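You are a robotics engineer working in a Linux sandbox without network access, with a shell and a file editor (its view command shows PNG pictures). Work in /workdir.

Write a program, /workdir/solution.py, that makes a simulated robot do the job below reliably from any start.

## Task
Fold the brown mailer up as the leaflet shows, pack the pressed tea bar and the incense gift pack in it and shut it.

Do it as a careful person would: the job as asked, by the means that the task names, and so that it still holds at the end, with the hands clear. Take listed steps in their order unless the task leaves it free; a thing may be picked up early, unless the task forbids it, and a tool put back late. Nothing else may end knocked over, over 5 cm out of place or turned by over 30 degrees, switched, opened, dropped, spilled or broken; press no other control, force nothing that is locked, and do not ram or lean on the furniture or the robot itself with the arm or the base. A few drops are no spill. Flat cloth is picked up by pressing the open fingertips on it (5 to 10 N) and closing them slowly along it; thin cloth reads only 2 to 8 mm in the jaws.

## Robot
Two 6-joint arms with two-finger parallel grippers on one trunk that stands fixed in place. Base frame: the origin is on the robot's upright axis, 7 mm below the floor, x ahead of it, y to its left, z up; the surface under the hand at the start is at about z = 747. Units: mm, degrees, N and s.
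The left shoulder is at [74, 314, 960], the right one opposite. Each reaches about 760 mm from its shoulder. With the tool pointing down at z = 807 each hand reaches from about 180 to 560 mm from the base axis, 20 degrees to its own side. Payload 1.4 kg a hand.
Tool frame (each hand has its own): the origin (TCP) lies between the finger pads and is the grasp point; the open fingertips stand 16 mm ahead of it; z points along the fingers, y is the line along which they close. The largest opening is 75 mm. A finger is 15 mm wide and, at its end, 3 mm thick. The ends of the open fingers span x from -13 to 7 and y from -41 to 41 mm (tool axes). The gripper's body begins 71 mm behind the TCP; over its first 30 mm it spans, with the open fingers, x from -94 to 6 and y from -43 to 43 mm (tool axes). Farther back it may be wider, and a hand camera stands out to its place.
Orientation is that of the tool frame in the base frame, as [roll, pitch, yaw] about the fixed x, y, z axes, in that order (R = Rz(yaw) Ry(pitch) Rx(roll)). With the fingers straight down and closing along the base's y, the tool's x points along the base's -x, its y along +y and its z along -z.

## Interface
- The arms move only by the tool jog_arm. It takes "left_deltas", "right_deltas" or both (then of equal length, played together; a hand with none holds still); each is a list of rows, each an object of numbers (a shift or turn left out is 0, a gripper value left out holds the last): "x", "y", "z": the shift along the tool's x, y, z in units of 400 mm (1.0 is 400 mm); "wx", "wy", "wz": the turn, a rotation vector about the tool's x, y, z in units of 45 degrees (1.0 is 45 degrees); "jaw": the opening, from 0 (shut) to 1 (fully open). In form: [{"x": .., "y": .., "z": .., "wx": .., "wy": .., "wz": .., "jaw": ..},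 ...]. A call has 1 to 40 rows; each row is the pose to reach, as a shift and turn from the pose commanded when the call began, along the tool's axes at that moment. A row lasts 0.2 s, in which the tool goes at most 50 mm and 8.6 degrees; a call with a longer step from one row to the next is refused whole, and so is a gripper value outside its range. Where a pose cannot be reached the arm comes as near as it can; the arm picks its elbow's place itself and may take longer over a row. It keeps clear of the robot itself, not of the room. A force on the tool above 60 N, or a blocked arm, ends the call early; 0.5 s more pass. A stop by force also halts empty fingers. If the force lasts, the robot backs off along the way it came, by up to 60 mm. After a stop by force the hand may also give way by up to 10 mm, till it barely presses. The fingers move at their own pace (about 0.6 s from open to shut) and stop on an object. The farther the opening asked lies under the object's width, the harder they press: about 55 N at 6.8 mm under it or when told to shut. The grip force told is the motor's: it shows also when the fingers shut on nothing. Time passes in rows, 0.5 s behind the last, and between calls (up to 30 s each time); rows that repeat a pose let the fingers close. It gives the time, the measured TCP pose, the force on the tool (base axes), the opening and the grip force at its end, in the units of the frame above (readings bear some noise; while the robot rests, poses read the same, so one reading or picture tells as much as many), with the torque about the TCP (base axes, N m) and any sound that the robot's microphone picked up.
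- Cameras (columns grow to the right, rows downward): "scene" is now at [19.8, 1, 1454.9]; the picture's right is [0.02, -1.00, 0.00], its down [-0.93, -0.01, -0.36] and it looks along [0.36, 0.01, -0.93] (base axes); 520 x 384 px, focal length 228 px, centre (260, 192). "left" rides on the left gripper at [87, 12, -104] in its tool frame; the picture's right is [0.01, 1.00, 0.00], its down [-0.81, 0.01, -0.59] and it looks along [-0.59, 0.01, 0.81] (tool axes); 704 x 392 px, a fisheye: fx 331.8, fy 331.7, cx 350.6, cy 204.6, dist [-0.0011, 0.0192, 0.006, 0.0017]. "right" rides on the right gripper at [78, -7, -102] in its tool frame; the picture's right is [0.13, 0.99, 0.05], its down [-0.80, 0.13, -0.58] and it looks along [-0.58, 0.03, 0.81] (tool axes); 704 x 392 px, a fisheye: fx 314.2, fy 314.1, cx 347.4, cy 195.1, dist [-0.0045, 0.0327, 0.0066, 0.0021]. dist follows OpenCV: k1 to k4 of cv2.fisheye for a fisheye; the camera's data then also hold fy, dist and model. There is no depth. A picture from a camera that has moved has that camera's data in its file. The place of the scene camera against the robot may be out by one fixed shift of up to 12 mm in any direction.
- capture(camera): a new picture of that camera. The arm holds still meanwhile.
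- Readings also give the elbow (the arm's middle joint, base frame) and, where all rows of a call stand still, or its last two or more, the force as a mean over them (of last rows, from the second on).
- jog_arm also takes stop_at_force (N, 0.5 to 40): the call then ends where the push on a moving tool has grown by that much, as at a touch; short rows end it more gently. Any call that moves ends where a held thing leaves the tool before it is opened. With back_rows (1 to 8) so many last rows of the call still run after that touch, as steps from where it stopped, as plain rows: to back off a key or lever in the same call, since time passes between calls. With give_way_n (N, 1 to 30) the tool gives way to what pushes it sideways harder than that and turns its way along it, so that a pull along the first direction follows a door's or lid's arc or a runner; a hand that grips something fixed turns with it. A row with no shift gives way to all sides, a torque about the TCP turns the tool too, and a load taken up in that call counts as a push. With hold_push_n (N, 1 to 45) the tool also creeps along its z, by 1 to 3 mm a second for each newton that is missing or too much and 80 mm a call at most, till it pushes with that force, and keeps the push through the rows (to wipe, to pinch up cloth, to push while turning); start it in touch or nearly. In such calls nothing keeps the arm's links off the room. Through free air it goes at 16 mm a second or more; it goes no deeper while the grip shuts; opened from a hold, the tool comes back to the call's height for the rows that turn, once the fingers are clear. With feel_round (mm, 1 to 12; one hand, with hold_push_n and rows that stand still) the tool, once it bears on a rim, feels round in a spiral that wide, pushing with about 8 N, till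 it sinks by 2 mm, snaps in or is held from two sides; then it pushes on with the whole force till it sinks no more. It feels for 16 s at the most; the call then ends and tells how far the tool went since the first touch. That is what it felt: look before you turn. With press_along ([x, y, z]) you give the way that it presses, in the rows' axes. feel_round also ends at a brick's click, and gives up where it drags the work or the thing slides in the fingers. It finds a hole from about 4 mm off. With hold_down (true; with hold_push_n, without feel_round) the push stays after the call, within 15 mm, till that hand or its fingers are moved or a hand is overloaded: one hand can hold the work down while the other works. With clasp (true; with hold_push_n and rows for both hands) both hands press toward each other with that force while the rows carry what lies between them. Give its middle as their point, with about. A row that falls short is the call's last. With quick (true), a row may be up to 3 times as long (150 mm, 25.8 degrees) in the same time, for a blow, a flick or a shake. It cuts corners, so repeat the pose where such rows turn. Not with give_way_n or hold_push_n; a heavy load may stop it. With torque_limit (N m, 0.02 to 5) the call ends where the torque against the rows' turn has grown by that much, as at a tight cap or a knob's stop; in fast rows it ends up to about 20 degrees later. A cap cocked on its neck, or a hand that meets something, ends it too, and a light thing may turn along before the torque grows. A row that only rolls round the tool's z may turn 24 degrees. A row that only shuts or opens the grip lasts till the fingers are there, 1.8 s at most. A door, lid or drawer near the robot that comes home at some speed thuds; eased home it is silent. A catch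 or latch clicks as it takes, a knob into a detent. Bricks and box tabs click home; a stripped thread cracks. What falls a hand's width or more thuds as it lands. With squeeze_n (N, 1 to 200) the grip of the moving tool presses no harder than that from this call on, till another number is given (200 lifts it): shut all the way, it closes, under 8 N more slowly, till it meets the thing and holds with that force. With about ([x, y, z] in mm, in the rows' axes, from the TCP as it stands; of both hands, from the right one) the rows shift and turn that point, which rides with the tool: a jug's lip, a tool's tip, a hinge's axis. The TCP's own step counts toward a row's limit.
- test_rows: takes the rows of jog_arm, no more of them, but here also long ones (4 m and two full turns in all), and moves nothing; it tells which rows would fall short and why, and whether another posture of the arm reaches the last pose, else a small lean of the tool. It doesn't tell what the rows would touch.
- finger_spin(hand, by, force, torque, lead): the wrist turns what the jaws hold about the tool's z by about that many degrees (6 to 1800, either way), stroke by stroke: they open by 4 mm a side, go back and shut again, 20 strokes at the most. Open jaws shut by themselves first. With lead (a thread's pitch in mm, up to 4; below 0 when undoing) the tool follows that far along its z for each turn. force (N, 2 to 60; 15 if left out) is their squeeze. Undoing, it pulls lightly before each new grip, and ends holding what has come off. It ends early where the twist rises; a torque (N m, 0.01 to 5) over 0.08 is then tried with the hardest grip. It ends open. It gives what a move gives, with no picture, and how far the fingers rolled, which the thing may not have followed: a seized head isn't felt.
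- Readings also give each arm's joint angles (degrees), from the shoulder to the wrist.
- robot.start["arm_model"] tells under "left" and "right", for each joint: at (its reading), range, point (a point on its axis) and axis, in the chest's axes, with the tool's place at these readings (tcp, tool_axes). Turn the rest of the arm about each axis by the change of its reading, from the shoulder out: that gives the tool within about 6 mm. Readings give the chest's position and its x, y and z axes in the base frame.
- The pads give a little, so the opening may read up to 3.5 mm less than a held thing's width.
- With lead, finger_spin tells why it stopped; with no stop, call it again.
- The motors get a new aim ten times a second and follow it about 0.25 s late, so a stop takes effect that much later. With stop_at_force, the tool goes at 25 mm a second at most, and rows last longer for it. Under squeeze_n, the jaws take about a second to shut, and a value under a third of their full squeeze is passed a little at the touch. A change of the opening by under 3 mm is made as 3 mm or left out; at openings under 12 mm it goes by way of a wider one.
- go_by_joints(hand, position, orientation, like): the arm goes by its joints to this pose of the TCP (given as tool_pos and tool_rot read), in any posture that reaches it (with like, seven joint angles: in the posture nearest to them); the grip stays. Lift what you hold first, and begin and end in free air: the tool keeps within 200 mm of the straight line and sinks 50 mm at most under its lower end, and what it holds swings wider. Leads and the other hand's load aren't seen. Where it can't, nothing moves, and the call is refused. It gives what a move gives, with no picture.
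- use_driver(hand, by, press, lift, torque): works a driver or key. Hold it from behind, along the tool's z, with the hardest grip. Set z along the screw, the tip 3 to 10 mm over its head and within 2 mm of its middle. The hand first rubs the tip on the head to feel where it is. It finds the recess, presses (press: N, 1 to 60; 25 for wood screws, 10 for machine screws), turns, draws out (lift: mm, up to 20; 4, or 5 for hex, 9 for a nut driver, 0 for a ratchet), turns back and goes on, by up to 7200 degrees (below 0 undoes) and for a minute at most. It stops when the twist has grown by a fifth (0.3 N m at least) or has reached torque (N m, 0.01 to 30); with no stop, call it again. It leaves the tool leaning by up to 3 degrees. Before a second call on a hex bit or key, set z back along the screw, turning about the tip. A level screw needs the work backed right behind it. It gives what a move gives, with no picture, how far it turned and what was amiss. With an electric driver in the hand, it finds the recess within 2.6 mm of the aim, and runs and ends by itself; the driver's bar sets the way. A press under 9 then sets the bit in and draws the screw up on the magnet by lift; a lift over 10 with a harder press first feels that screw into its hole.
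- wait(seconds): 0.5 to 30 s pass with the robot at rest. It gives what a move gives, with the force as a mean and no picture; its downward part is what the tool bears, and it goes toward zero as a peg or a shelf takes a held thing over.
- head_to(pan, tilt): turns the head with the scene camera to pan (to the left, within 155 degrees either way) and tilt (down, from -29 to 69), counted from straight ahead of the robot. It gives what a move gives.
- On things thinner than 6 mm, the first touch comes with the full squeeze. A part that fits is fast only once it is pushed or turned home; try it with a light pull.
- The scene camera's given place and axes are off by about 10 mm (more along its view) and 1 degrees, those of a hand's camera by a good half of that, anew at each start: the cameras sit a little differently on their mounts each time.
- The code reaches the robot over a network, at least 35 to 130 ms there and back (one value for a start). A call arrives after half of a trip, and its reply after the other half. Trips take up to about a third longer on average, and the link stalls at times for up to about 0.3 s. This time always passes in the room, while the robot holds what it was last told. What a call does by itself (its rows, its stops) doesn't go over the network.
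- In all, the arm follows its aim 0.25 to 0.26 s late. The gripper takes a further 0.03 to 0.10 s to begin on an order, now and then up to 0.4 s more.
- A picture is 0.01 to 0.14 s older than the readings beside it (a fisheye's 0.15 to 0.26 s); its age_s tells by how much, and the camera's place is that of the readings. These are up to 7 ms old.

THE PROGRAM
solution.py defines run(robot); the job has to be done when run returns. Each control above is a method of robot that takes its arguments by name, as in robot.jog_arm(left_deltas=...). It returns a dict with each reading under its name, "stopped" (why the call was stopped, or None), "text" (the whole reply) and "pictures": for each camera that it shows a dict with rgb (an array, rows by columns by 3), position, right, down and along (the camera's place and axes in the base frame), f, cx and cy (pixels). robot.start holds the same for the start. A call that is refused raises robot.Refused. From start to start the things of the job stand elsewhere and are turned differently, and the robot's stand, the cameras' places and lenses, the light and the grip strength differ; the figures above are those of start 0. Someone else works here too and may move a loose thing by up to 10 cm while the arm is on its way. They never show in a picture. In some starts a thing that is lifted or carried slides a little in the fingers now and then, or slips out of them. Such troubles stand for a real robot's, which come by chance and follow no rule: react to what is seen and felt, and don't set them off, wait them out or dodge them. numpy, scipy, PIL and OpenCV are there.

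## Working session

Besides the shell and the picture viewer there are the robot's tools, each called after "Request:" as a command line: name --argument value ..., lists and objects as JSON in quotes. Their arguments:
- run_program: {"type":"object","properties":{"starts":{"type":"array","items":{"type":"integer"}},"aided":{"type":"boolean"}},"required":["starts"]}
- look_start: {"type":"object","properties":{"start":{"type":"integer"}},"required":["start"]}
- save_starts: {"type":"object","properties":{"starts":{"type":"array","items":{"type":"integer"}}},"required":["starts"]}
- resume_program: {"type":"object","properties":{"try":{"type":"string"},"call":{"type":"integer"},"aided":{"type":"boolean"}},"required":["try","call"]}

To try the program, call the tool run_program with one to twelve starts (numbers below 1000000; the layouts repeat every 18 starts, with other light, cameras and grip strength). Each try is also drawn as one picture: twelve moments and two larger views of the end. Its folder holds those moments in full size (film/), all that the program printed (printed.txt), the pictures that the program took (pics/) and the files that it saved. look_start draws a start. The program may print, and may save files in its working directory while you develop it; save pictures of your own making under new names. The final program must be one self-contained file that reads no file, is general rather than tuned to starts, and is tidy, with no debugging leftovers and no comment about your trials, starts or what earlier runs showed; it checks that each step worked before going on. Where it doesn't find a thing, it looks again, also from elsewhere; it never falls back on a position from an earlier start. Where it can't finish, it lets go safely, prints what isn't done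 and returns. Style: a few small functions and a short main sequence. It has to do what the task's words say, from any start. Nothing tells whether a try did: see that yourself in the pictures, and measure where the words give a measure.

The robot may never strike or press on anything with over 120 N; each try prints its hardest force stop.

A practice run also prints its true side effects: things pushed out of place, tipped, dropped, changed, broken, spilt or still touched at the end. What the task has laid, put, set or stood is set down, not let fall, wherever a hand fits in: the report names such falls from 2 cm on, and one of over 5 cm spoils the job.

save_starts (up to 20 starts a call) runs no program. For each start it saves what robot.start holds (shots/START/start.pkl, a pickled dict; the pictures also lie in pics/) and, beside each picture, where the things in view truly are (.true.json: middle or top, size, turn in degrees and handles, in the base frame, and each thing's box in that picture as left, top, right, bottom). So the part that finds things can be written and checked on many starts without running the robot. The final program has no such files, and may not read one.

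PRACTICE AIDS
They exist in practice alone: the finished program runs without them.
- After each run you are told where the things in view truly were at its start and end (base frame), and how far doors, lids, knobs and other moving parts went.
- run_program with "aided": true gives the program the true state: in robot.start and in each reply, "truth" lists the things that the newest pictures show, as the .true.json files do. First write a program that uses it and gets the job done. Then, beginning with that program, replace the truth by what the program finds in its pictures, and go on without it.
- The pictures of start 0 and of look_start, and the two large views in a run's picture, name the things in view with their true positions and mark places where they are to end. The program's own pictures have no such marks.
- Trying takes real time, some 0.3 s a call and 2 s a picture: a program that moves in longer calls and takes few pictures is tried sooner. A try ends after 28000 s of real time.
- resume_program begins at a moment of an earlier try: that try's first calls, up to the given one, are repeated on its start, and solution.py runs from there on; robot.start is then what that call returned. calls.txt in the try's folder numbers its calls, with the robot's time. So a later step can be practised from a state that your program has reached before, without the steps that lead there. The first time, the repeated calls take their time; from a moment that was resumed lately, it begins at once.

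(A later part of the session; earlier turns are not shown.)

Request:
run_program --starts '[100,101,102,103,104,105,106,107,108,109]'

```text
start 100: the program ran to its end; ended at 1459 s after 664 calls; force stops 0; side effects: none; picture: runs/075_start100/film.png
truly, at the start (base frame, mm): brown mailer middle [409.0, -34.0, 750.0], turned -145.0 degrees; pressed tea bar middle [349.0, 276.0, 757.0], turned 57.0 degrees; brown mailer inside top [411.0, -37.0, 751.0], turned -145.0 degrees; incense gift pack middle [490.0, -360.0, 757.0], turned 176.0 degrees; brown mailer front wall middle [361.0, 34.0, 750.0], turned to 0.0 degrees (shut 90.0, open 0.0); brown mailer right wall top middle [277.0, -126.0, 750.0], turned to 0.0 degrees (shut 90.0, open 0.0); brown mailer right inner wall middle [251.0, -145.0, 750.0], turned to 0.0 degrees (shut 90.0, open 0.0); brown mailer right outer wall middle [304.0, -107.0, 750.0], turned to -0.0 degrees (shut 90.0, open 0.0); brown mailer right back ear middle [359.0, -169.0, 750.0], turned to 0.0 degrees (shut 90.0, open 0.0); brown mailer right front ear middle [265.0, -35.0, 750.0], turned to -0.0 degrees (shut 90.0, open 0.0); brown mailer left front ear middle [459.0, 101.0, 750.0], turned to -0.0 degrees (shut 90.0, open 0.0); brown mailer right lid wing middle [415.0, -232.0, 750.0], turned to 0.0 degrees (shut 90.0, open 0.0); brown mailer back wall middle [457.0, -103.0, 750.0], turned to -0.0 degrees (shut 90.0, open 0.0); brown mailer left outer wall middle [514.0, 39.0, 750.0], turned to -0.0 degrees (shut 90.0, open 0.0); brown mailer lid middle [504.0, -170.0, 750.0], turned to -0.0 degrees (shut 90.0, open 0.0); brown mailer left wall top middle [541.0, 58.0, 750.0], turned to 0.0 degrees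 (shut 90.0, open 0.0)
truly, at the end (base frame, mm): brown mailer left wall top middle [375.0, 103.0, 809.0], turned to 94.1 degrees (shut 90.0, open 0.0); brown mailer right wall top middle [380.0, -87.0, 809.0], turned to 90.6 degrees (shut 90.0, open 0.0); brown mailer right outer wall middle [380.0, -90.0, 780.0], turned to 89.5 degrees (shut 90.0, open 0.0); brown mailer left outer wall middle [375.0, 107.0, 780.0], turned to 89.6 degrees (shut 90.0, open 0.0); brown mailer left inner wall middle [375.0, 100.0, 779.0], turned to 86.2 degrees (shut 90.0, open 0.0); brown mailer right inner wall middle [380.0, -83.0, 780.0], turned to 88.7 degrees (shut 90.0, open 0.0); brown mailer right lid wing middle [380.0, -78.0, 785.0], turned to 91.5 degrees (shut 90.0, open 0.0)
truly, parts that move: brown mailer front wall turns from 90 (shut) to 0 (open) degrees: 0 at the start, 0 to 139 on the way, 89.4 at the end; brown mailer right wall top turns from 90 (shut) to 0 (open) degrees: 0 at the start, 0 to 93.1 on the way, 90.6 at the end; brown mailer right inner wall turns from 90 (shut) to 0 (open) degrees: 0 at the start, 0 to 118 on the way, 88.7 at the end; brown mailer right outer wall turns from 90 (shut) to 0 (open) degrees: -0 at the start, -0 to 93.1 on the way, 89.5 at the end; brown mailer right back ear turns from 90 (shut) to 0 (open) degrees: 0 at the start, 0 to 141.8 on the way, 89.5 at the end; brown mailer right front ear turns from 90 (shut) to 0 (open) degrees: -0 at the start, -6.2 to 148.1 on the way, 89.5 at the end; brown mailer left front ear turns from 90 (shut) to 0 (open) degrees: -0 at the start, -6.2 to 157.8 on the way, 89.5 at the end; brown mailer right lid wing turns from 90 (shut) to 0 (open) degrees: 0 at the start, 0 to 153.2 on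 the way, 91.5 at the end

start 101: the program ran to its end; ended at 1408 s after 652 calls; force stops 0; side effects: none; picture: runs/075_start101/film.png
truly, at the start (base frame, mm): brown mailer middle [386.0, -73.0, 741.0], turned -76.0 degrees; pressed tea bar middle [614.0, -383.0, 748.0], turned -92.0 degrees; brown mailer inside top [390.0, -72.0, 742.0], turned -76.0 degrees; incense gift pack middle [452.0, 282.0, 748.0], turned 163.0 degrees; brown mailer right inner wall middle [434.0, -261.0, 741.0], turned to 0.0 degrees (shut 90.0, open 0.0); brown mailer right front ear middle [336.0, -209.0, 741.0], turned to -0.0 degrees (shut 90.0, open 0.0); brown mailer right wall top middle [426.0, -229.0, 741.0], turned to 0.0 degrees (shut 90.0, open 0.0); brown mailer left inner wall middle [338.0, 114.0, 741.0], turned to 0.0 degrees (shut 90.0, open 0.0); brown mailer right outer wall middle [418.0, -197.0, 741.0], turned to -0.0 degrees (shut 90.0, open 0.0)
truly, at the end (base frame, mm): brown mailer left wall top middle [400.0, 100.0, 799.0], turned to 93.7 degrees (shut 90.0, open 0.0); brown mailer right wall top middle [392.0, -91.0, 800.0], turned to 91.7 degrees (shut 90.0, open 0.0); brown mailer left outer wall middle [400.0, 103.0, 770.0], turned to 89.6 degrees (shut 90.0, open 0.0); brown mailer left inner wall middle [400.0, 96.0, 770.0], turned to 85.9 degrees (shut 90.0, open 0.0); brown mailer right outer wall middle [392.0, -94.0, 770.0], turned to 89.5 degrees (shut 90.0, open 0.0); brown mailer left lid wing middle [401.0, 92.0, 776.0], turned to 88.6 degrees (shut 90.0, open 0.0); brown mailer right inner wall middle [392.0, -87.0, 771.0], turned to 87.6 degrees (shut 90.0, open 0.0); brown mailer right lid wing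 middle [393.0, -83.0, 776.0], turned to 89.0 degrees (shut 90.0, open 0.0)
truly, parts that move: brown mailer right inner wall turns from 90 (shut) to 0 (open) degrees: 0 at the start, 0 to 109.8 on the way, 87.6 at the end; brown mailer right front ear turns from 90 (shut) to 0 (open) degrees: -0 at the start, -6.3 to 151.8 on the way, 89.5 at the end; brown mailer right wall top turns from 90 (shut) to 0 (open) degrees: 0 at the start, 0 to 99 on the way, 91.7 at the end; brown mailer left inner wall turns from 90 (shut) to 0 (open) degrees: 0 at the start, 0 to 111.1 on the way, 85.9 at the end; brown mailer right outer wall turns from 90 (shut) to 0 (open) degrees: -0 at the start, -0 to 92.6 on the way, 89.5 at the end; brown mailer front wall turns from 90 (shut) to 0 (open) degrees: -0 at the start, -0 to 139.1 on the way, 89.3 at the end; brown mailer left wall top turns from 90 (shut) to 0 (open) degrees: 0 at the start, 0 to 99.8 on the way, 93.7 at the end; brown mailer right back ear turns from 90 (shut) to 0 (open) degrees: 0 at the start, 0 to 141.8 on the way, 89.5 at the end
Backing off: the side wall is not rolled in

start 102: the program ran to its end; ended at 633 s after 281 calls; force stops 0; side effects: none; picture: runs/075_start102/film.png
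truly, at the start (base frame, mm): brown mailer middle [407.0, -257.0, 749.0], turned 19.0 degrees; pressed tea bar middle [368.0, -503.0, 757.0], turned 9.0 degrees; brown mailer inside top [406.0, -253.0, 751.0], turned 19.0 degrees; incense gift pack middle [320.0, 243.0, 756.0], turned 13.0 degrees; brown mailer left outer wall middle [286.0, -297.0, 749.0], turned to -0.0 degrees (shut 90.0, open 0.0); brown mailer left wall top middle [255.0, -308.0, 749.0], turned to 0.0 degrees (shut 90.0, open 0.0); brown mailer left inner wall middle [224.0, -318.0, 749.0], turned to 0.0 degrees (shut 90.0, open 0.0); brown mailer left back ear middle [269.0, -217.0, 749.0], turned to 0.0 degrees (shut 90.0, open 0.0); brown mailer left front ear middle [321.0, -372.0, 749.0], turned to -0.0 degrees (shut 90.0, open 0.0); brown mailer left lid wing middle [252.0, -134.0, 749.0], turned to 0.0 degrees (shut 90.0, open 0.0); brown mailer back wall middle [381.0, -177.0, 749.0], turned to -0.0 degrees (shut 90.0, open 0.0); brown mailer front wall middle [434.0, -335.0, 749.0], turned to 0.0 degrees (shut 90.0, open 0.0); brown mailer lid middle [355.0, -100.0, 749.0], turned to -0.0 degrees (shut 90.0, open 0.0); brown mailer right back ear middle [494.0, -141.0, 749.0], turned to 0.0 degrees (shut 90.0, open 0.0); brown mailer tuck flap middle [330.0, -26.0, 749.0], turned to -0.0 degrees (shut 90.0, open 0.0); brown mailer right outer wall middle [529.0, -216.0, 749.0], turned to -0.0 degrees (shut 90.0, open 0.0)
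truly, at the end (base frame, mm): brown mailer middle [361.0, -37.0, 750.0], turned 1.0 degrees; pressed tea bar middle [445.0, -503.0, 757.0], turned 0.0 degrees; brown mailer inside top [361.0, -33.0, 751.0], turned 1.0 degrees; incense gift pack middle [401.0, 371.0, 756.0], turned -7.0 degrees; brown mailer tuck flap middle [358.0, 206.0, 754.0], turned to 8.9 degrees (shut 90.0, open 0.0); brown mailer left lid wing middle [251.0, 128.0, 750.0], turned to 0.2 degrees (shut 90.0, open 0.0); brown mailer left front ear middle [243.0, -99.0, 777.0], turned to 0.0 degrees (shut 90.0, open 0.0); brown mailer lid middle [359.0, 128.0, 750.0], turned to 0.0 degrees (shut 90.0, open 0.0); brown mailer front wall middle [361.0, -98.0, 778.0], turned to 77.3 degrees (shut 90.0, open 0.0); brown mailer right lid wing middle [468.0, 130.0, 750.0], turned to 0.1 degrees (shut 90.0, open 0.0); brown mailer left back ear middle [241.0, 44.0, 750.0], turned to 0.2 degrees (shut 90.0, open 0.0); brown mailer left outer wall middle [233.0, -39.0, 750.0], turned to 0.1 degrees (shut 90.0, open 0.0); brown mailer right front ear middle [480.0, -96.0, 777.0], turned to 0.0 degrees (shut 90.0, open 0.0); brown mailer left wall top middle [200.0, -39.0, 750.0], turned to 0.0 degrees (shut 90.0, open 0.0); brown mailer back wall middle [360.0, 46.0, 750.0], turned to -0.0 degrees (shut 90.0, open 0.0); brown mailer left inner wall middle [168.0, -39.0, 750.0], turned to -0.0 degrees (shut 90.0, open 0.0)
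truly, parts that move: brown mailer left outer wall turns from 90 (shut) to 0 (open) degrees: -0 at the start, -0 to 0.2 on the way, 0.1 at the end; brown mailer left wall top turns from 90 (shut) to 0 (open) degrees: 0 at the start, 0 to 0 on the way, 0 at the end; brown mailer left inner wall turns from 90 (shut) to 0 (open) degrees: 0 at the start, 0 to 0 on the way, -0 at the end; brown mailer left back ear turns from 90 (shut) to 0 (open) degrees: 0 at the start, 0 to 0.2 on the way, 0.2 at the end; brown mailer left front ear turns from 90 (shut) to 0 (open) degrees: -0 at the start, -0 to -0 on the way, 0 at the end; brown mailer left lid wing turns from 90 (shut) to 0 (open) degrees: 0 at the start, 0 to 0.2 on the way, 0.2 at the end; brown mailer back wall turns from 90 (shut) to 0 (open) degrees: -0 at the start, -0 to 1 on the way, -0 at the end; brown mailer front wall turns from 90 (shut) to 0 (open) degrees: 0 at the start, 0 to 132.9 on the way, 77.3 at the end
Stopped: the card does not stay folded. Not done: fold up the front and back walls; fold in the ears; roll the side walls over them; pack the pressed tea bar; pack the incense gift pack; fold the wings and the tuck flap; shut the lid

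start 103: the program ran to its end; ended at 1358 s after 630 calls; force stops 0; side effects: none; picture: runs/075_start103/film.png
truly, at the start (base frame, mm): brown mailer middle [443.0, 61.0, 744.0], turned -100.0 degrees; pressed tea bar middle [401.0, 354.0, 750.0], turned -172.0 degrees; brown mailer inside top [447.0, 60.0, 745.0], turned -100.0 degrees; incense gift pack middle [426.0, -336.0, 750.0], turned -45.0 degrees; brown mailer front wall middle [361.0, 76.0, 744.0], turned to 0.0 degrees (shut 90.0, open 0.0); brown mailer left front ear middle [383.0, 192.0, 744.0], turned to -0.0 degrees (shut 90.0, open 0.0); brown mailer right front ear middle [341.0, -41.0, 744.0], turned to -0.0 degrees (shut 90.0, open 0.0); brown mailer right inner wall middle [409.0, -129.0, 744.0], turned to 0.0 degrees (shut 90.0, open 0.0); brown mailer left outer wall middle [466.0, 187.0, 744.0], turned to -0.0 degrees (shut 90.0, open 0.0); brown mailer right wall top middle [415.0, -97.0, 744.0], turned to 0.0 degrees (shut 90.0, open 0.0); brown mailer right outer wall middle [420.0, -65.0, 744.0], turned to -0.0 degrees (shut 90.0, open 0.0); brown mailer left wall top middle [471.0, 219.0, 744.0], turned to 0.0 degrees (shut 90.0, open 0.0); brown mailer left inner wall middle [477.0, 251.0, 744.0], turned to 0.0 degrees (shut 90.0, open 0.0); brown mailer right back ear middle [503.0, -70.0, 744.0], turned to 0.0 degrees (shut 90.0, open 0.0); brown mailer back wall middle [525.0, 46.0, 744.0], turned to -0.0 degrees (shut 90.0, open 0.0); brown mailer left back ear middle [545.0, 163.0, 744.0], turned to 0.0 degrees (shut 90.0, open 0.0)
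truly, at the end (base frame, mm): brown mailer left wall top middle [390.0, 95.0, 803.0], turned to 91.0 degrees (shut 90.0, open 0.0); brown mailer right wall top middle [384.0, -96.0, 803.0], turned to 90.0 degrees (shut 90.0, open 0.0); brown mailer left outer wall middle [390.0, 98.0, 774.0], turned to 89.6 degrees (shut 90.0, open 0.0); brown mailer right outer wall middle [384.0, -99.0, 774.0], turned to 89.5 degrees (shut 90.0, open 0.0); brown mailer left inner wall middle [390.0, 91.0, 774.0], turned to 89.1 degrees (shut 90.0, open 0.0); brown mailer right inner wall middle [384.0, -92.0, 774.0], turned to 89.3 degrees (shut 90.0, open 0.0); brown mailer right lid wing middle [385.0, -88.0, 779.0], turned to 89.0 degrees (shut 90.0, open 0.0)
truly, parts that move: brown mailer front wall turns from 90 (shut) to 0 (open) degrees: 0 at the start, 0 to 136.4 on the way, 89.2 at the end; brown mailer left front ear turns from 90 (shut) to 0 (open) degrees: -0 at the start, -2.4 to 149.2 on the way, 89.5 at the end; brown mailer right front ear turns from 90 (shut) to 0 (open) degrees: -0 at the start, -2.4 to 146.6 on the way, 89.5 at the end; brown mailer right inner wall turns from 90 (shut) to 0 (open) degrees: 0 at the start, 0 to 110.9 on the way, 89.3 at the end; brown mailer left outer wall turns from 90 (shut) to 0 (open) degrees: -0 at the start, -0 to 90.8 on the way, 89.6 at the end; brown mailer right wall top turns from 90 (shut) to 0 (open) degrees: 0 at the start, 0 to 99.1 on the way, 90 at the end; brown mailer right outer wall turns from 90 (shut) to 0 (open) degrees: -0 at the start, -0 to 93 on the way, 89.5 at the end; brown mailer left wall top turns from 90 (shut) to 0 (open) degrees: 0 at the start, 0 to 99.3 on the way, 91 at the end
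Backing off: the incense gift pack is not in the hand

start 104: the program ran to its end; ended at 1307 s after 602 calls; force stops 0; side effects: none; picture: runs/075_start104/film.png
truly, at the start (base frame, mm): brown mailer middle [350.0, -173.0, 736.0], turned 170.0 degrees; pressed tea bar middle [458.0, 106.0, 743.0], turned -69.0 degrees; brown mailer inside top [349.0, -177.0, 738.0], turned 170.0 degrees; incense gift pack middle [494.0, -427.0, 743.0], turned -48.0 degrees; brown mailer tuck flap middle [309.0, -413.0, 736.0], turned to -0.0 degrees (shut 90.0, open 0.0); brown mailer right lid wing middle [215.0, -318.0, 736.0], turned to 0.0 degrees (shut 90.0, open 0.0); brown mailer lid middle [322.0, -336.0, 736.0], turned to -0.0 degrees (shut 90.0, open 0.0); brown mailer right back ear middle [219.0, -234.0, 736.0], turned to 0.0 degrees (shut 90.0, open 0.0); brown mailer left lid wing middle [429.0, -355.0, 736.0], turned to 0.0 degrees (shut 90.0, open 0.0); brown mailer back wall middle [336.0, -256.0, 736.0], turned to -0.0 degrees (shut 90.0, open 0.0)
truly, at the end (base frame, mm): brown mailer right wall top middle [380.0, -97.0, 795.0], turned to 90.4 degrees (shut 90.0, open 0.0); brown mailer left wall top middle [390.0, 93.0, 795.0], turned to 95.0 degrees (shut 90.0, open 0.0); brown mailer right outer wall middle [380.0, -100.0, 766.0], turned to 89.5 degrees (shut 90.0, open 0.0); brown mailer left outer wall middle [390.0, 96.0, 766.0], turned to 89.6 degrees (shut 90.0, open 0.0); brown mailer right inner wall middle [381.0, -93.0, 766.0], turned to 88.9 degrees (shut 90.0, open 0.0); brown mailer right lid wing middle [382.0, -89.0, 771.0], turned to 89.0 degrees (shut 90.0, open 0.0); brown mailer left inner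 wall middle [390.0, 90.0, 766.0], turned to 85.2 degrees (shut 90.0, open 0.0)
truly, parts that move: brown mailer tuck flap turns from 90 (shut) to 0 (open) degrees: -0 at the start, -0 to 122.8 on the way, 88.1 at the end; brown mailer right lid wing turns from 90 (shut) to 0 (open) degrees: 0 at the start, 0 to 148.9 on the way, 89 at the end; brown mailer lid turns from 90 (shut) to 0 (open) degrees: -0 at the start, -4 to 91.4 on the way, 91.4 at the end; brown mailer right back ear turns from 90 (shut) to 0 (open) degrees: 0 at the start, -0.4 to 141.2 on the way, 89.5 at the end; brown mailer left lid wing turns from 90 (shut) to 0 (open) degrees: 0 at the start, 0 to 149.3 on the way, 88 at the end; brown mailer back wall turns from 90 (shut) to 0 (open) degrees: -0 at the start, -0.1 to 134.5 on the way, 91.1 at the end; brown mailer left back ear turns from 90 (shut) to 0 (open) degrees: 0 at the start, -0.4 to 143.2 on the way, 89.5 at the end; brown mailer right outer wall turns from 90 (shut) to 0 (open) degrees: -0 at the start, -0 to 93.8 on the way, 89.5 at the end

start 105: the program ran to its end; ended at 1342 s after 619 calls; force stops 0; side effects: none; picture: runs/075_start105/film.png
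truly, at the start (base frame, mm): brown mailer middle [311.0, -31.0, 749.0], turned -88.0 degrees; pressed tea bar middle [225.0, 351.0, 756.0], turned -180.0 degrees; brown mailer inside top [315.0, -31.0, 750.0], turned -88.0 degrees; incense gift pack middle [577.0, -173.0, 756.0], turned 33.0 degrees; brown mailer left inner wall middle [303.0, 162.0, 749.0], turned to 0.0 degrees (shut 90.0, open 0.0); brown mailer left wall top middle [304.0, 130.0, 749.0], turned to 0.0 degrees (shut 90.0, open 0.0); brown mailer left outer wall middle [306.0, 97.0, 749.0], turned to -0.0 degrees (shut 90.0, open 0.0); brown mailer left back ear middle [388.0, 91.0, 749.0], turned to 0.0 degrees (shut 90.0, open 0.0); brown mailer left front ear middle [224.0, 84.0, 749.0], turned to -0.0 degrees (shut 90.0, open 0.0); brown mailer left lid wing middle [472.0, 84.0, 749.0], turned to 0.0 degrees (shut 90.0, open 0.0); brown mailer back wall middle [394.0, -28.0, 749.0], turned to -0.0 degrees (shut 90.0, open 0.0); brown mailer front wall middle [228.0, -34.0, 749.0], turned to 0.0 degrees (shut 90.0, open 0.0); brown mailer right inner wall middle [318.0, -224.0, 749.0], turned to 0.0 degrees (shut 90.0, open 0.0); brown mailer lid middle [476.0, -24.0, 749.0], turned to -0.0 degrees (shut 90.0, open 0.0); brown mailer right wall top middle [317.0, -192.0, 749.0], turned to 0.0 degrees (shut 90.0, open 0.0); leaflet middle [704.0, 214.0, 880.0], turned -79.0 degrees
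truly, at the end (base frame, mm): brown mailer right wall top middle [404.0, -103.0, 808.0], turned to 91.0 degrees (shut 90.0, open 0.0); brown mailer left wall top middle [398.0, 88.0, 808.0], turned to 89.8 degrees (shut 90.0, open 0.0); brown mailer right outer wall middle [404.0, -106.0, 779.0], turned to 89.5 degrees (shut 90.0, open 0.0); brown mailer right inner wall middle [404.0, -99.0, 779.0], turned to 88.3 degrees (shut 90.0, open 0.0); brown mailer right lid wing middle [405.0, -95.0, 784.0], turned to 89.0 degrees (shut 90.0, open 0.0); brown mailer left outer wall middle [398.0, 91.0, 779.0], turned to 89.5 degrees (shut 90.0, open 0.0); brown mailer left inner wall middle [398.0, 84.0, 779.0], turned to 89.6 degrees (shut 90.0, open 0.0); brown mailer front wall middle [347.0, -9.0, 778.0], turned to 89.2 degrees (shut 90.0, open 0.0); brown mailer lid middle [402.0, -8.0, 806.0], turned to 91.2 degrees (shut 90.0, open 0.0)
truly, parts that move: brown mailer left inner wall turns from 90 (shut) to 0 (open) degrees: 0 at the start, 0 to 108.2 on the way, 89.6 at the end; brown mailer left wall top turns from 90 (shut) to 0 (open) degrees: 0 at the start, 0 to 99.5 on the way, 89.8 at the end; brown mailer left outer wall turns from 90 (shut) to 0 (open) degrees: -0 at the start, -0 to 90.6 on the way, 89.5 at the end; brown mailer left back ear turns from 90 (shut) to 0 (open) degrees: 0 at the start, 0 to 138.3 on the way, 89.5 at the end; brown mailer left front ear turns from 90 (shut) to 0 (open) degrees: -0 at the start, -6.7 to 150.1 on the way, 89.5 at the end; brown mailer left lid wing turns from 90 (shut) to 0 (open) degrees: 0 at the start, 0 to 149.3 on the way, 88.8 at the end; brown mailer back wall turns from 90 (shut) to 0 (open) degrees: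 -0 at the start, -0 to 127 on the way, 91.2 at the end; brown mailer front wall turns from 90 (shut) to 0 (open) degrees: 0 at the start, 0 to 139.5 on the way, 89.2 at the end

start 106: the program ran to its end; ended at 1335 s after 625 calls; force stops 0; side effects: none; picture: runs/075_start106/film.png
truly, at the start (base frame, mm): brown mailer middle [481.0, -144.0, 743.0], turned -88.0 degrees; pressed tea bar middle [489.0, -467.0, 750.0], turned 70.0 degrees; brown mailer inside top [485.0, -144.0, 745.0], turned -88.0 degrees; incense gift pack middle [410.0, 185.0, 750.0], turned 140.0 degrees; brown mailer left front ear middle [395.0, -28.0, 743.0], turned to -0.0 degrees (shut 90.0, open 0.0); brown mailer front wall middle [397.0, -147.0, 743.0], turned to 0.0 degrees (shut 90.0, open 0.0); brown mailer left wall top middle [476.0, 16.0, 743.0], turned to 0.0 degrees (shut 90.0, open 0.0); brown mailer left outer wall middle [477.0, -16.0, 743.0], turned to -0.0 degrees (shut 90.0, open 0.0); brown mailer left inner wall middle [475.0, 49.0, 743.0], turned to 0.0 degrees (shut 90.0, open 0.0); brown mailer left back ear middle [559.0, -24.0, 743.0], turned to 0.0 degrees (shut 90.0, open 0.0); brown mailer right front ear middle [402.0, -265.0, 743.0], turned to -0.0 degrees (shut 90.0, open 0.0); brown mailer back wall middle [564.0, -142.0, 743.0], turned to -0.0 degrees (shut 90.0, open 0.0); brown mailer right inner wall middle [486.0, -337.0, 743.0], turned to 0.0 degrees (shut 90.0, open 0.0); brown mailer right outer wall middle [484.0, -272.0, 743.0], turned to -0.0 degrees (shut 90.0, open 0.0); brown mailer right wall top middle [485.0, -305.0, 743.0], turned to 0.0 degrees (shut 90.0, open 0.0); brown mailer left lid wing middle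 [644.0, -31.0, 743.0], turned to 0.0 degrees (shut 90.0, open 0.0)
truly, at the end (base frame, mm): brown mailer right wall top middle [386.0, -96.0, 802.0], turned to 90.2 degrees (shut 90.0, open 0.0); brown mailer left wall top middle [389.0, 95.0, 802.0], turned to 89.3 degrees (shut 90.0, open 0.0); brown mailer right outer wall middle [386.0, -99.0, 773.0], turned to 89.5 degrees (shut 90.0, open 0.0); brown mailer left outer wall middle [389.0, 98.0, 773.0], turned to 89.5 degrees (shut 90.0, open 0.0); brown mailer right inner wall middle [386.0, -92.0, 773.0], turned to 89.1 degrees (shut 90.0, open 0.0); brown mailer left inner wall middle [389.0, 91.0, 773.0], turned to 90.0 degrees (shut 90.0, open 0.0); brown mailer right lid wing middle [387.0, -88.0, 778.0], turned to 89.0 degrees (shut 90.0, open 0.0)
truly, parts that move: brown mailer left front ear turns from 90 (shut) to 0 (open) degrees: -0 at the start, -6.7 to 149.3 on the way, 89.5 at the end; brown mailer front wall turns from 90 (shut) to 0 (open) degrees: 0 at the start, 0 to 139.5 on the way, 89.3 at the end; brown mailer left wall top turns from 90 (shut) to 0 (open) degrees: 0 at the start, 0 to 99.1 on the way, 89.3 at the end; brown mailer left outer wall turns from 90 (shut) to 0 (open) degrees: -0 at the start, -0 to 90.6 on the way, 89.5 at the end; brown mailer left inner wall turns from 90 (shut) to 0 (open) degrees: 0 at the start, 0 to 109.2 on the way, 90 at the end; brown mailer left back ear turns from 90 (shut) to 0 (open) degrees: 0 at the start, 0 to 138.3 on the way, 89.5 at the end; brown mailer right front ear turns from 90 (shut) to 0 (open) degrees: -0 at the start, -6.7 to 149.8 on the way, 89.5 at the end; brown mailer back wall turns from 90 (shut) to 0 (open) degrees: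 -0 at the start, -0 to 128.7 on the way, 91 at the end

start 107: the program ran to its end; ended at 1340 s after 610 calls; force stops 0; side effects: none; picture: runs/075_start107/film.png
truly, at the start (base frame, mm): brown mailer middle [395.0, 37.0, 735.0], turned -88.0 degrees; pressed tea bar middle [402.0, 321.0, 743.0], turned -76.0 degrees; brown mailer inside top [399.0, 37.0, 736.0], turned -88.0 degrees; incense gift pack middle [464.0, -356.0, 742.0], turned -45.0 degrees; brown mailer right inner wall middle [402.0, -156.0, 735.0], turned to 0.0 degrees (shut 90.0, open 0.0); brown mailer right wall top middle [401.0, -124.0, 735.0], turned to 0.0 degrees (shut 90.0, open 0.0); brown mailer right outer wall middle [400.0, -91.0, 735.0], turned to -0.0 degrees (shut 90.0, open 0.0); brown mailer right front ear middle [317.0, -84.0, 735.0], turned to -0.0 degrees (shut 90.0, open 0.0); brown mailer left front ear middle [309.0, 153.0, 735.0], turned to -0.0 degrees (shut 90.0, open 0.0); brown mailer left outer wall middle [391.0, 165.0, 735.0], turned to -0.0 degrees (shut 90.0, open 0.0); brown mailer left wall top middle [390.0, 198.0, 735.0], turned to 0.0 degrees (shut 90.0, open 0.0); brown mailer front wall middle [312.0, 34.0, 735.0], turned to 0.0 degrees (shut 90.0, open 0.0); brown mailer right back ear middle [482.0, -79.0, 735.0], turned to 0.0 degrees (shut 90.0, open 0.0); brown mailer left inner wall middle [388.0, 230.0, 735.0], turned to 0.0 degrees (shut 90.0, open 0.0); brown mailer left back ear middle [473.0, 158.0, 735.0], turned to 0.0 degrees (shut 90.0, open 0.0); brown mailer back wall middle [479.0, 40.0, 735.0], turned to -0.0 degrees (shut 90.0, open 0.0)
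truly, at the end (base frame, mm): brown mailer middle [413.0, -14.0, 735.0], turned -94.0 degrees; pressed tea bar middle [394.0, 405.0, 743.0], turned -2.0 degrees; brown mailer inside top [417.0, -14.0, 736.0], turned -94.0 degrees; incense gift pack middle [464.0, -356.0, 742.0], turned -45.0 degrees; brown mailer right lid wing middle [462.0, -126.0, 847.0], turned to 0.1 degrees (shut 90.0, open 0.0); brown mailer right wall top middle [407.0, -109.0, 794.0], turned to 92.4 degrees (shut 90.0, open 0.0); brown mailer left wall top middle [423.0, 124.0, 781.0], turned to 55.8 degrees (shut 90.0, open 0.0); brown mailer right front ear middle [376.0, -106.0, 764.0], turned to 89.5 degrees (shut 90.0, open 0.0); brown mailer right outer wall middle [406.0, -112.0, 765.0], turned to 89.5 degrees (shut 90.0, open 0.0); brown mailer right inner wall middle [407.0, -105.0, 765.0], turned to 86.9 degrees (shut 90.0, open 0.0); brown mailer right back ear middle [437.0, -111.0, 764.0], turned to 89.5 degrees (shut 90.0, open 0.0); brown mailer left inner wall middle [421.0, 103.0, 764.0], turned to 122.7 degrees (shut 90.0, open 0.0); brown mailer left lid wing middle [477.0, 91.0, 847.0], turned to 0.3 degrees (shut 90.0, open 0.0); brown mailer left outer wall middle [421.0, 105.0, 757.0], turned to 46.9 degrees (shut 90.0, open 0.0); brown mailer left front ear middle [388.0, 80.0, 764.0], turned to 97.9 degrees (shut 90.0, open 0.0); brown mailer left back ear middle [451.0, 76.0, 764.0], turned to 97.9 degrees (shut 90.0, open 0.0)
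truly, parts that move: brown mailer right inner wall turns from 90 (shut) to 0 (open) degrees: 0 at the start, 0 to 110 on the way, 86.9 at the end; brown mailer right wall top turns from 90 (shut) to 0 (open) degrees: 0 at the start, 0 to 99.6 on the way, 92.4 at the end; brown mailer right outer wall turns from 90 (shut) to 0 (open) degrees: -0 at the start, -0 to 92.9 on the way, 89.5 at the end; brown mailer right front ear turns from 90 (shut) to 0 (open) degrees: -0 at the start, -6.3 to 149.5 on the way, 89.5 at the end; brown mailer left front ear turns from 90 (shut) to 0 (open) degrees: -0 at the start, -6.3 to 152.5 on the way, 97.9 at the end; brown mailer left outer wall turns from 90 (shut) to 0 (open) degrees: -0 at the start, -0 to 90.8 on the way, 46.9 at the end; brown mailer left wall top turns from 90 (shut) to 0 (open) degrees: 0 at the start, 0 to 110.3 on the way, 55.8 at the end; brown mailer front wall turns from 90 (shut) to 0 (open) degrees: 0 at the start, 0 to 139.1 on the way, 88.3 at the end
Backing off: the mailer has moved
Backing off: the mailer has moved
Backing off: the mailer has moved
Backing off: the mailer has moved
Backing off: the side wall is not rolled in
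Backing off: the side wall is not rolled in
Backing off: the side wall is not rolled in
Stopped: the tabs of a side wall do not go into their slots. Not done: roll the side walls over them; pack the pressed tea bar; pack the incense gift pack; fold the wings and the tuck flap; shut the lid

start 108: the program ran to its end; ended at 1349 s after 628 calls; force stops 0; side effects: none; picture: runs/075_start108/film.png
truly, at the start (base frame, mm): brown mailer middle [326.0, 63.0, 749.0], turned -89.0 degrees; pressed tea bar middle [373.0, 350.0, 755.0], turned -83.0 degrees; brown mailer inside top [330.0, 63.0, 750.0], turned -89.0 degrees; incense gift pack middle [337.0, -251.0, 755.0], turned 53.0 degrees; brown mailer right front ear middle [247.0, -58.0, 749.0], turned to -0.0 degrees (shut 90.0, open 0.0); brown mailer right outer wall middle [329.0, -65.0, 749.0], turned to -0.0 degrees (shut 90.0, open 0.0); brown mailer right wall top middle [330.0, -98.0, 749.0], turned to 0.0 degrees (shut 90.0, open 0.0); brown mailer front wall middle [243.0, 61.0, 749.0], turned to 0.0 degrees (shut 90.0, open 0.0); brown mailer right inner wall middle [331.0, -130.0, 749.0], turned to 0.0 degrees (shut 90.0, open 0.0); brown mailer left wall top middle [323.0, 224.0, 749.0], turned to 0.0 degrees (shut 90.0, open 0.0); brown mailer left inner wall middle [322.0, 256.0, 749.0], turned to 0.0 degrees (shut 90.0, open 0.0); brown mailer left outer wall middle [323.0, 191.0, 749.0], turned to -0.0 degrees (shut 90.0, open 0.0); brown mailer left back ear middle [406.0, 183.0, 749.0], turned to 0.0 degrees (shut 90.0, open 0.0); brown mailer right back ear middle [411.0, -54.0, 749.0], turned to 0.0 degrees (shut 90.0, open 0.0); brown mailer left front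 ear middle [242.0, 180.0, 749.0], turned to -0.0 degrees (shut 90.0, open 0.0); brown mailer back wall middle [410.0, 65.0, 749.0], turned to -0.0 degrees (shut 90.0, open 0.0)
truly, at the end (base frame, mm): brown mailer left wall top middle [391.0, 94.0, 807.0], turned to 94.2 degrees (shut 90.0, open 0.0); brown mailer right wall top middle [384.0, -96.0, 808.0], turned to 90.2 degrees (shut 90.0, open 0.0); brown mailer left outer wall middle [391.0, 98.0, 778.0], turned to 89.6 degrees (shut 90.0, open 0.0); brown mailer right outer wall middle [384.0, -99.0, 778.0], turned to 89.5 degrees (shut 90.0, open 0.0); brown mailer left inner wall middle [391.0, 91.0, 778.0], turned to 85.8 degrees (shut 90.0, open 0.0); brown mailer right inner wall middle [384.0, -92.0, 779.0], turned to 89.2 degrees (shut 90.0, open 0.0); brown mailer left lid wing middle [392.0, 87.0, 784.0], turned to 88.3 degrees (shut 90.0, open 0.0); brown mailer right lid wing middle [385.0, -88.0, 784.0], turned to 89.0 degrees (shut 90.0, open 0.0); brown mailer front wall middle [333.0, 1.0, 778.0], turned to 89.2 degrees (shut 90.0, open 0.0)
truly, parts that move: brown mailer right front ear turns from 90 (shut) to 0 (open) degrees: -0 at the start, -5 to 148.3 on the way, 90 at the end; brown mailer right outer wall turns from 90 (shut) to 0 (open) degrees: -0 at the start, -0 to 93.8 on the way, 89.5 at the end; brown mailer right wall top turns from 90 (shut) to 0 (open) degrees: 0 at the start, 0 to 99.1 on the way, 90.2 at the end; brown mailer front wall turns from 90 (shut) to 0 (open) degrees: 0 at the start, 0 to 138.3 on the way, 89.2 at the end; brown mailer right inner wall turns from 90 (shut) to 0 (open) degrees: 0 at the start, 0 to 109.1 on the way, 89.2 at the end; brown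 mailer left wall top turns from 90 (shut) to 0 (open) degrees: 0 at the start, 0 to 98.8 on the way, 94.2 at the end; brown mailer left inner wall turns from 90 (shut) to 0 (open) degrees: 0 at the start, 0 to 109.9 on the way, 85.8 at the end; brown mailer left outer wall turns from 90 (shut) to 0 (open) degrees: -0 at the start, -0 to 90.7 on the way, 89.6 at the end

start 109: the program ran to its end; ended at 1337 s after 610 calls; force stops 0; side effects: none; picture: runs/075_start109/film.png
truly, at the start (base frame, mm): brown mailer middle [406.0, -38.0, 742.0], turned 14.0 degrees; pressed tea bar middle [395.0, -266.0, 749.0], turned 169.0 degrees; brown mailer inside top [405.0, -34.0, 744.0], turned 14.0 degrees; incense gift pack middle [306.0, 420.0, 750.0], turned -38.0 degrees; brown mailer left wall top middle [250.0, -78.0, 742.0], turned to 0.0 degrees (shut 90.0, open 0.0); brown mailer left outer wall middle [282.0, -70.0, 742.0], turned to -0.0 degrees (shut 90.0, open 0.0); brown mailer left lid wing middle [259.0, 96.0, 742.0], turned to 0.0 degrees (shut 90.0, open 0.0); brown mailer left inner wall middle [219.0, -86.0, 742.0], turned to 0.0 degrees (shut 90.0, open 0.0); brown mailer left front ear middle [311.0, -147.0, 742.0], turned to -0.0 degrees (shut 90.0, open 0.0); brown mailer left back ear middle [270.0, 12.0, 742.0], turned to 0.0 degrees (shut 90.0, open 0.0); brown mailer lid middle [364.0, 122.0, 742.0], turned to -0.0 degrees (shut 90.0, open 0.0); brown mailer tuck flap middle [345.0, 198.0, 742.0], turned to -0.0 degrees (shut 90.0, open 0.0); brown mailer back wall middle [385.0, 43.0, 742.0], turned to -0.0 degrees (shut 90.0, open 0.0); brown mailer front wall middle [426.0, -119.0, 742.0], turned to 0.0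 degrees (shut 90.0, open 0.0); brown mailer right lid wing middle [469.0, 150.0, 742.0], turned to 0.0 degrees (shut 90.0, open 0.0); brown mailer right back ear middle [500.0, 71.0, 742.0], turned to 0.0 degrees (shut 90.0, open 0.0)
truly, at the end (base frame, mm): brown mailer right wall top middle [390.0, -100.0, 801.0], turned to 90.7 degrees (shut 90.0, open 0.0); brown mailer left wall top middle [390.0, 91.0, 801.0], turned to 94.9 degrees (shut 90.0, open 0.0); brown mailer right outer wall middle [390.0, -103.0, 772.0], turned to 89.5 degrees (shut 90.0, open 0.0); brown mailer right inner wall middle [390.0, -96.0, 772.0], turned to 88.6 degrees (shut 90.0, open 0.0); brown mailer right lid wing middle [391.0, -92.0, 777.0], turned to 89.0 degrees (shut 90.0, open 0.0); brown mailer left outer wall middle [390.0, 94.0, 772.0], turned to 89.6 degrees (shut 90.0, open 0.0); brown mailer left inner wall middle [390.0, 87.0, 772.0], turned to 85.4 degrees (shut 90.0, open 0.0); brown mailer left lid wing middle [390.0, 83.0, 777.0], turned to 88.9 degrees (shut 90.0, open 0.0)
truly, parts that move: brown mailer left wall top turns from 90 (shut) to 0 (open) degrees: 0 at the start, 0 to 99.5 on the way, 94.9 at the end; brown mailer left outer wall turns from 90 (shut) to 0 (open) degrees: -0 at the start, -0 to 90.6 on the way, 89.6 at the end; brown mailer left lid wing turns from 90 (shut) to 0 (open) degrees: 0 at the start, 0 to 149.3 on the way, 88.9 at the end; brown mailer left inner wall turns from 90 (shut) to 0 (open) degrees: 0 at the start, 0 to 109.4 on the way, 85.4 at the end; brown mailer left front ear turns from 90 (shut) to 0 (open) degrees: -0 at the start, -6.7 to 150.6 on the way, 89.5 at the end; brown mailer left back ear turns from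 90 (shut) to 0 (open) degrees: 0 at the start, -2.4 to 145.3 on the way, 89.5 at the end; brown mailer lid turns from 90 (shut) to 0 (open) degrees: -0 at the start, -6.3 to 91.3 on the way, 91.3 at the end; brown mailer tuck flap turns from 90 (shut) to 0 (open) degrees: -0 at the start, -0 to 118.9 on the way, 88.3 at the end
Backing off: the pressed tea bar is not in the hand
```

```bash
cd /workdir && ls && ls runs | tail -20
```

```text
a
dd
dev
dry.py
m.py
mk
o
oe
oo
os
pics
runs
shots
solution.py
src
start0
tmp
070_start40
070_start41
070_start42
070_start43
070_start44
070_start45
071_start34
072_start38
073_start38
074_start38
075_start100
075_start101
075_start102
075_start103
075_start104
075_start105
075_start106
075_start107
075_start108
075_start109
```

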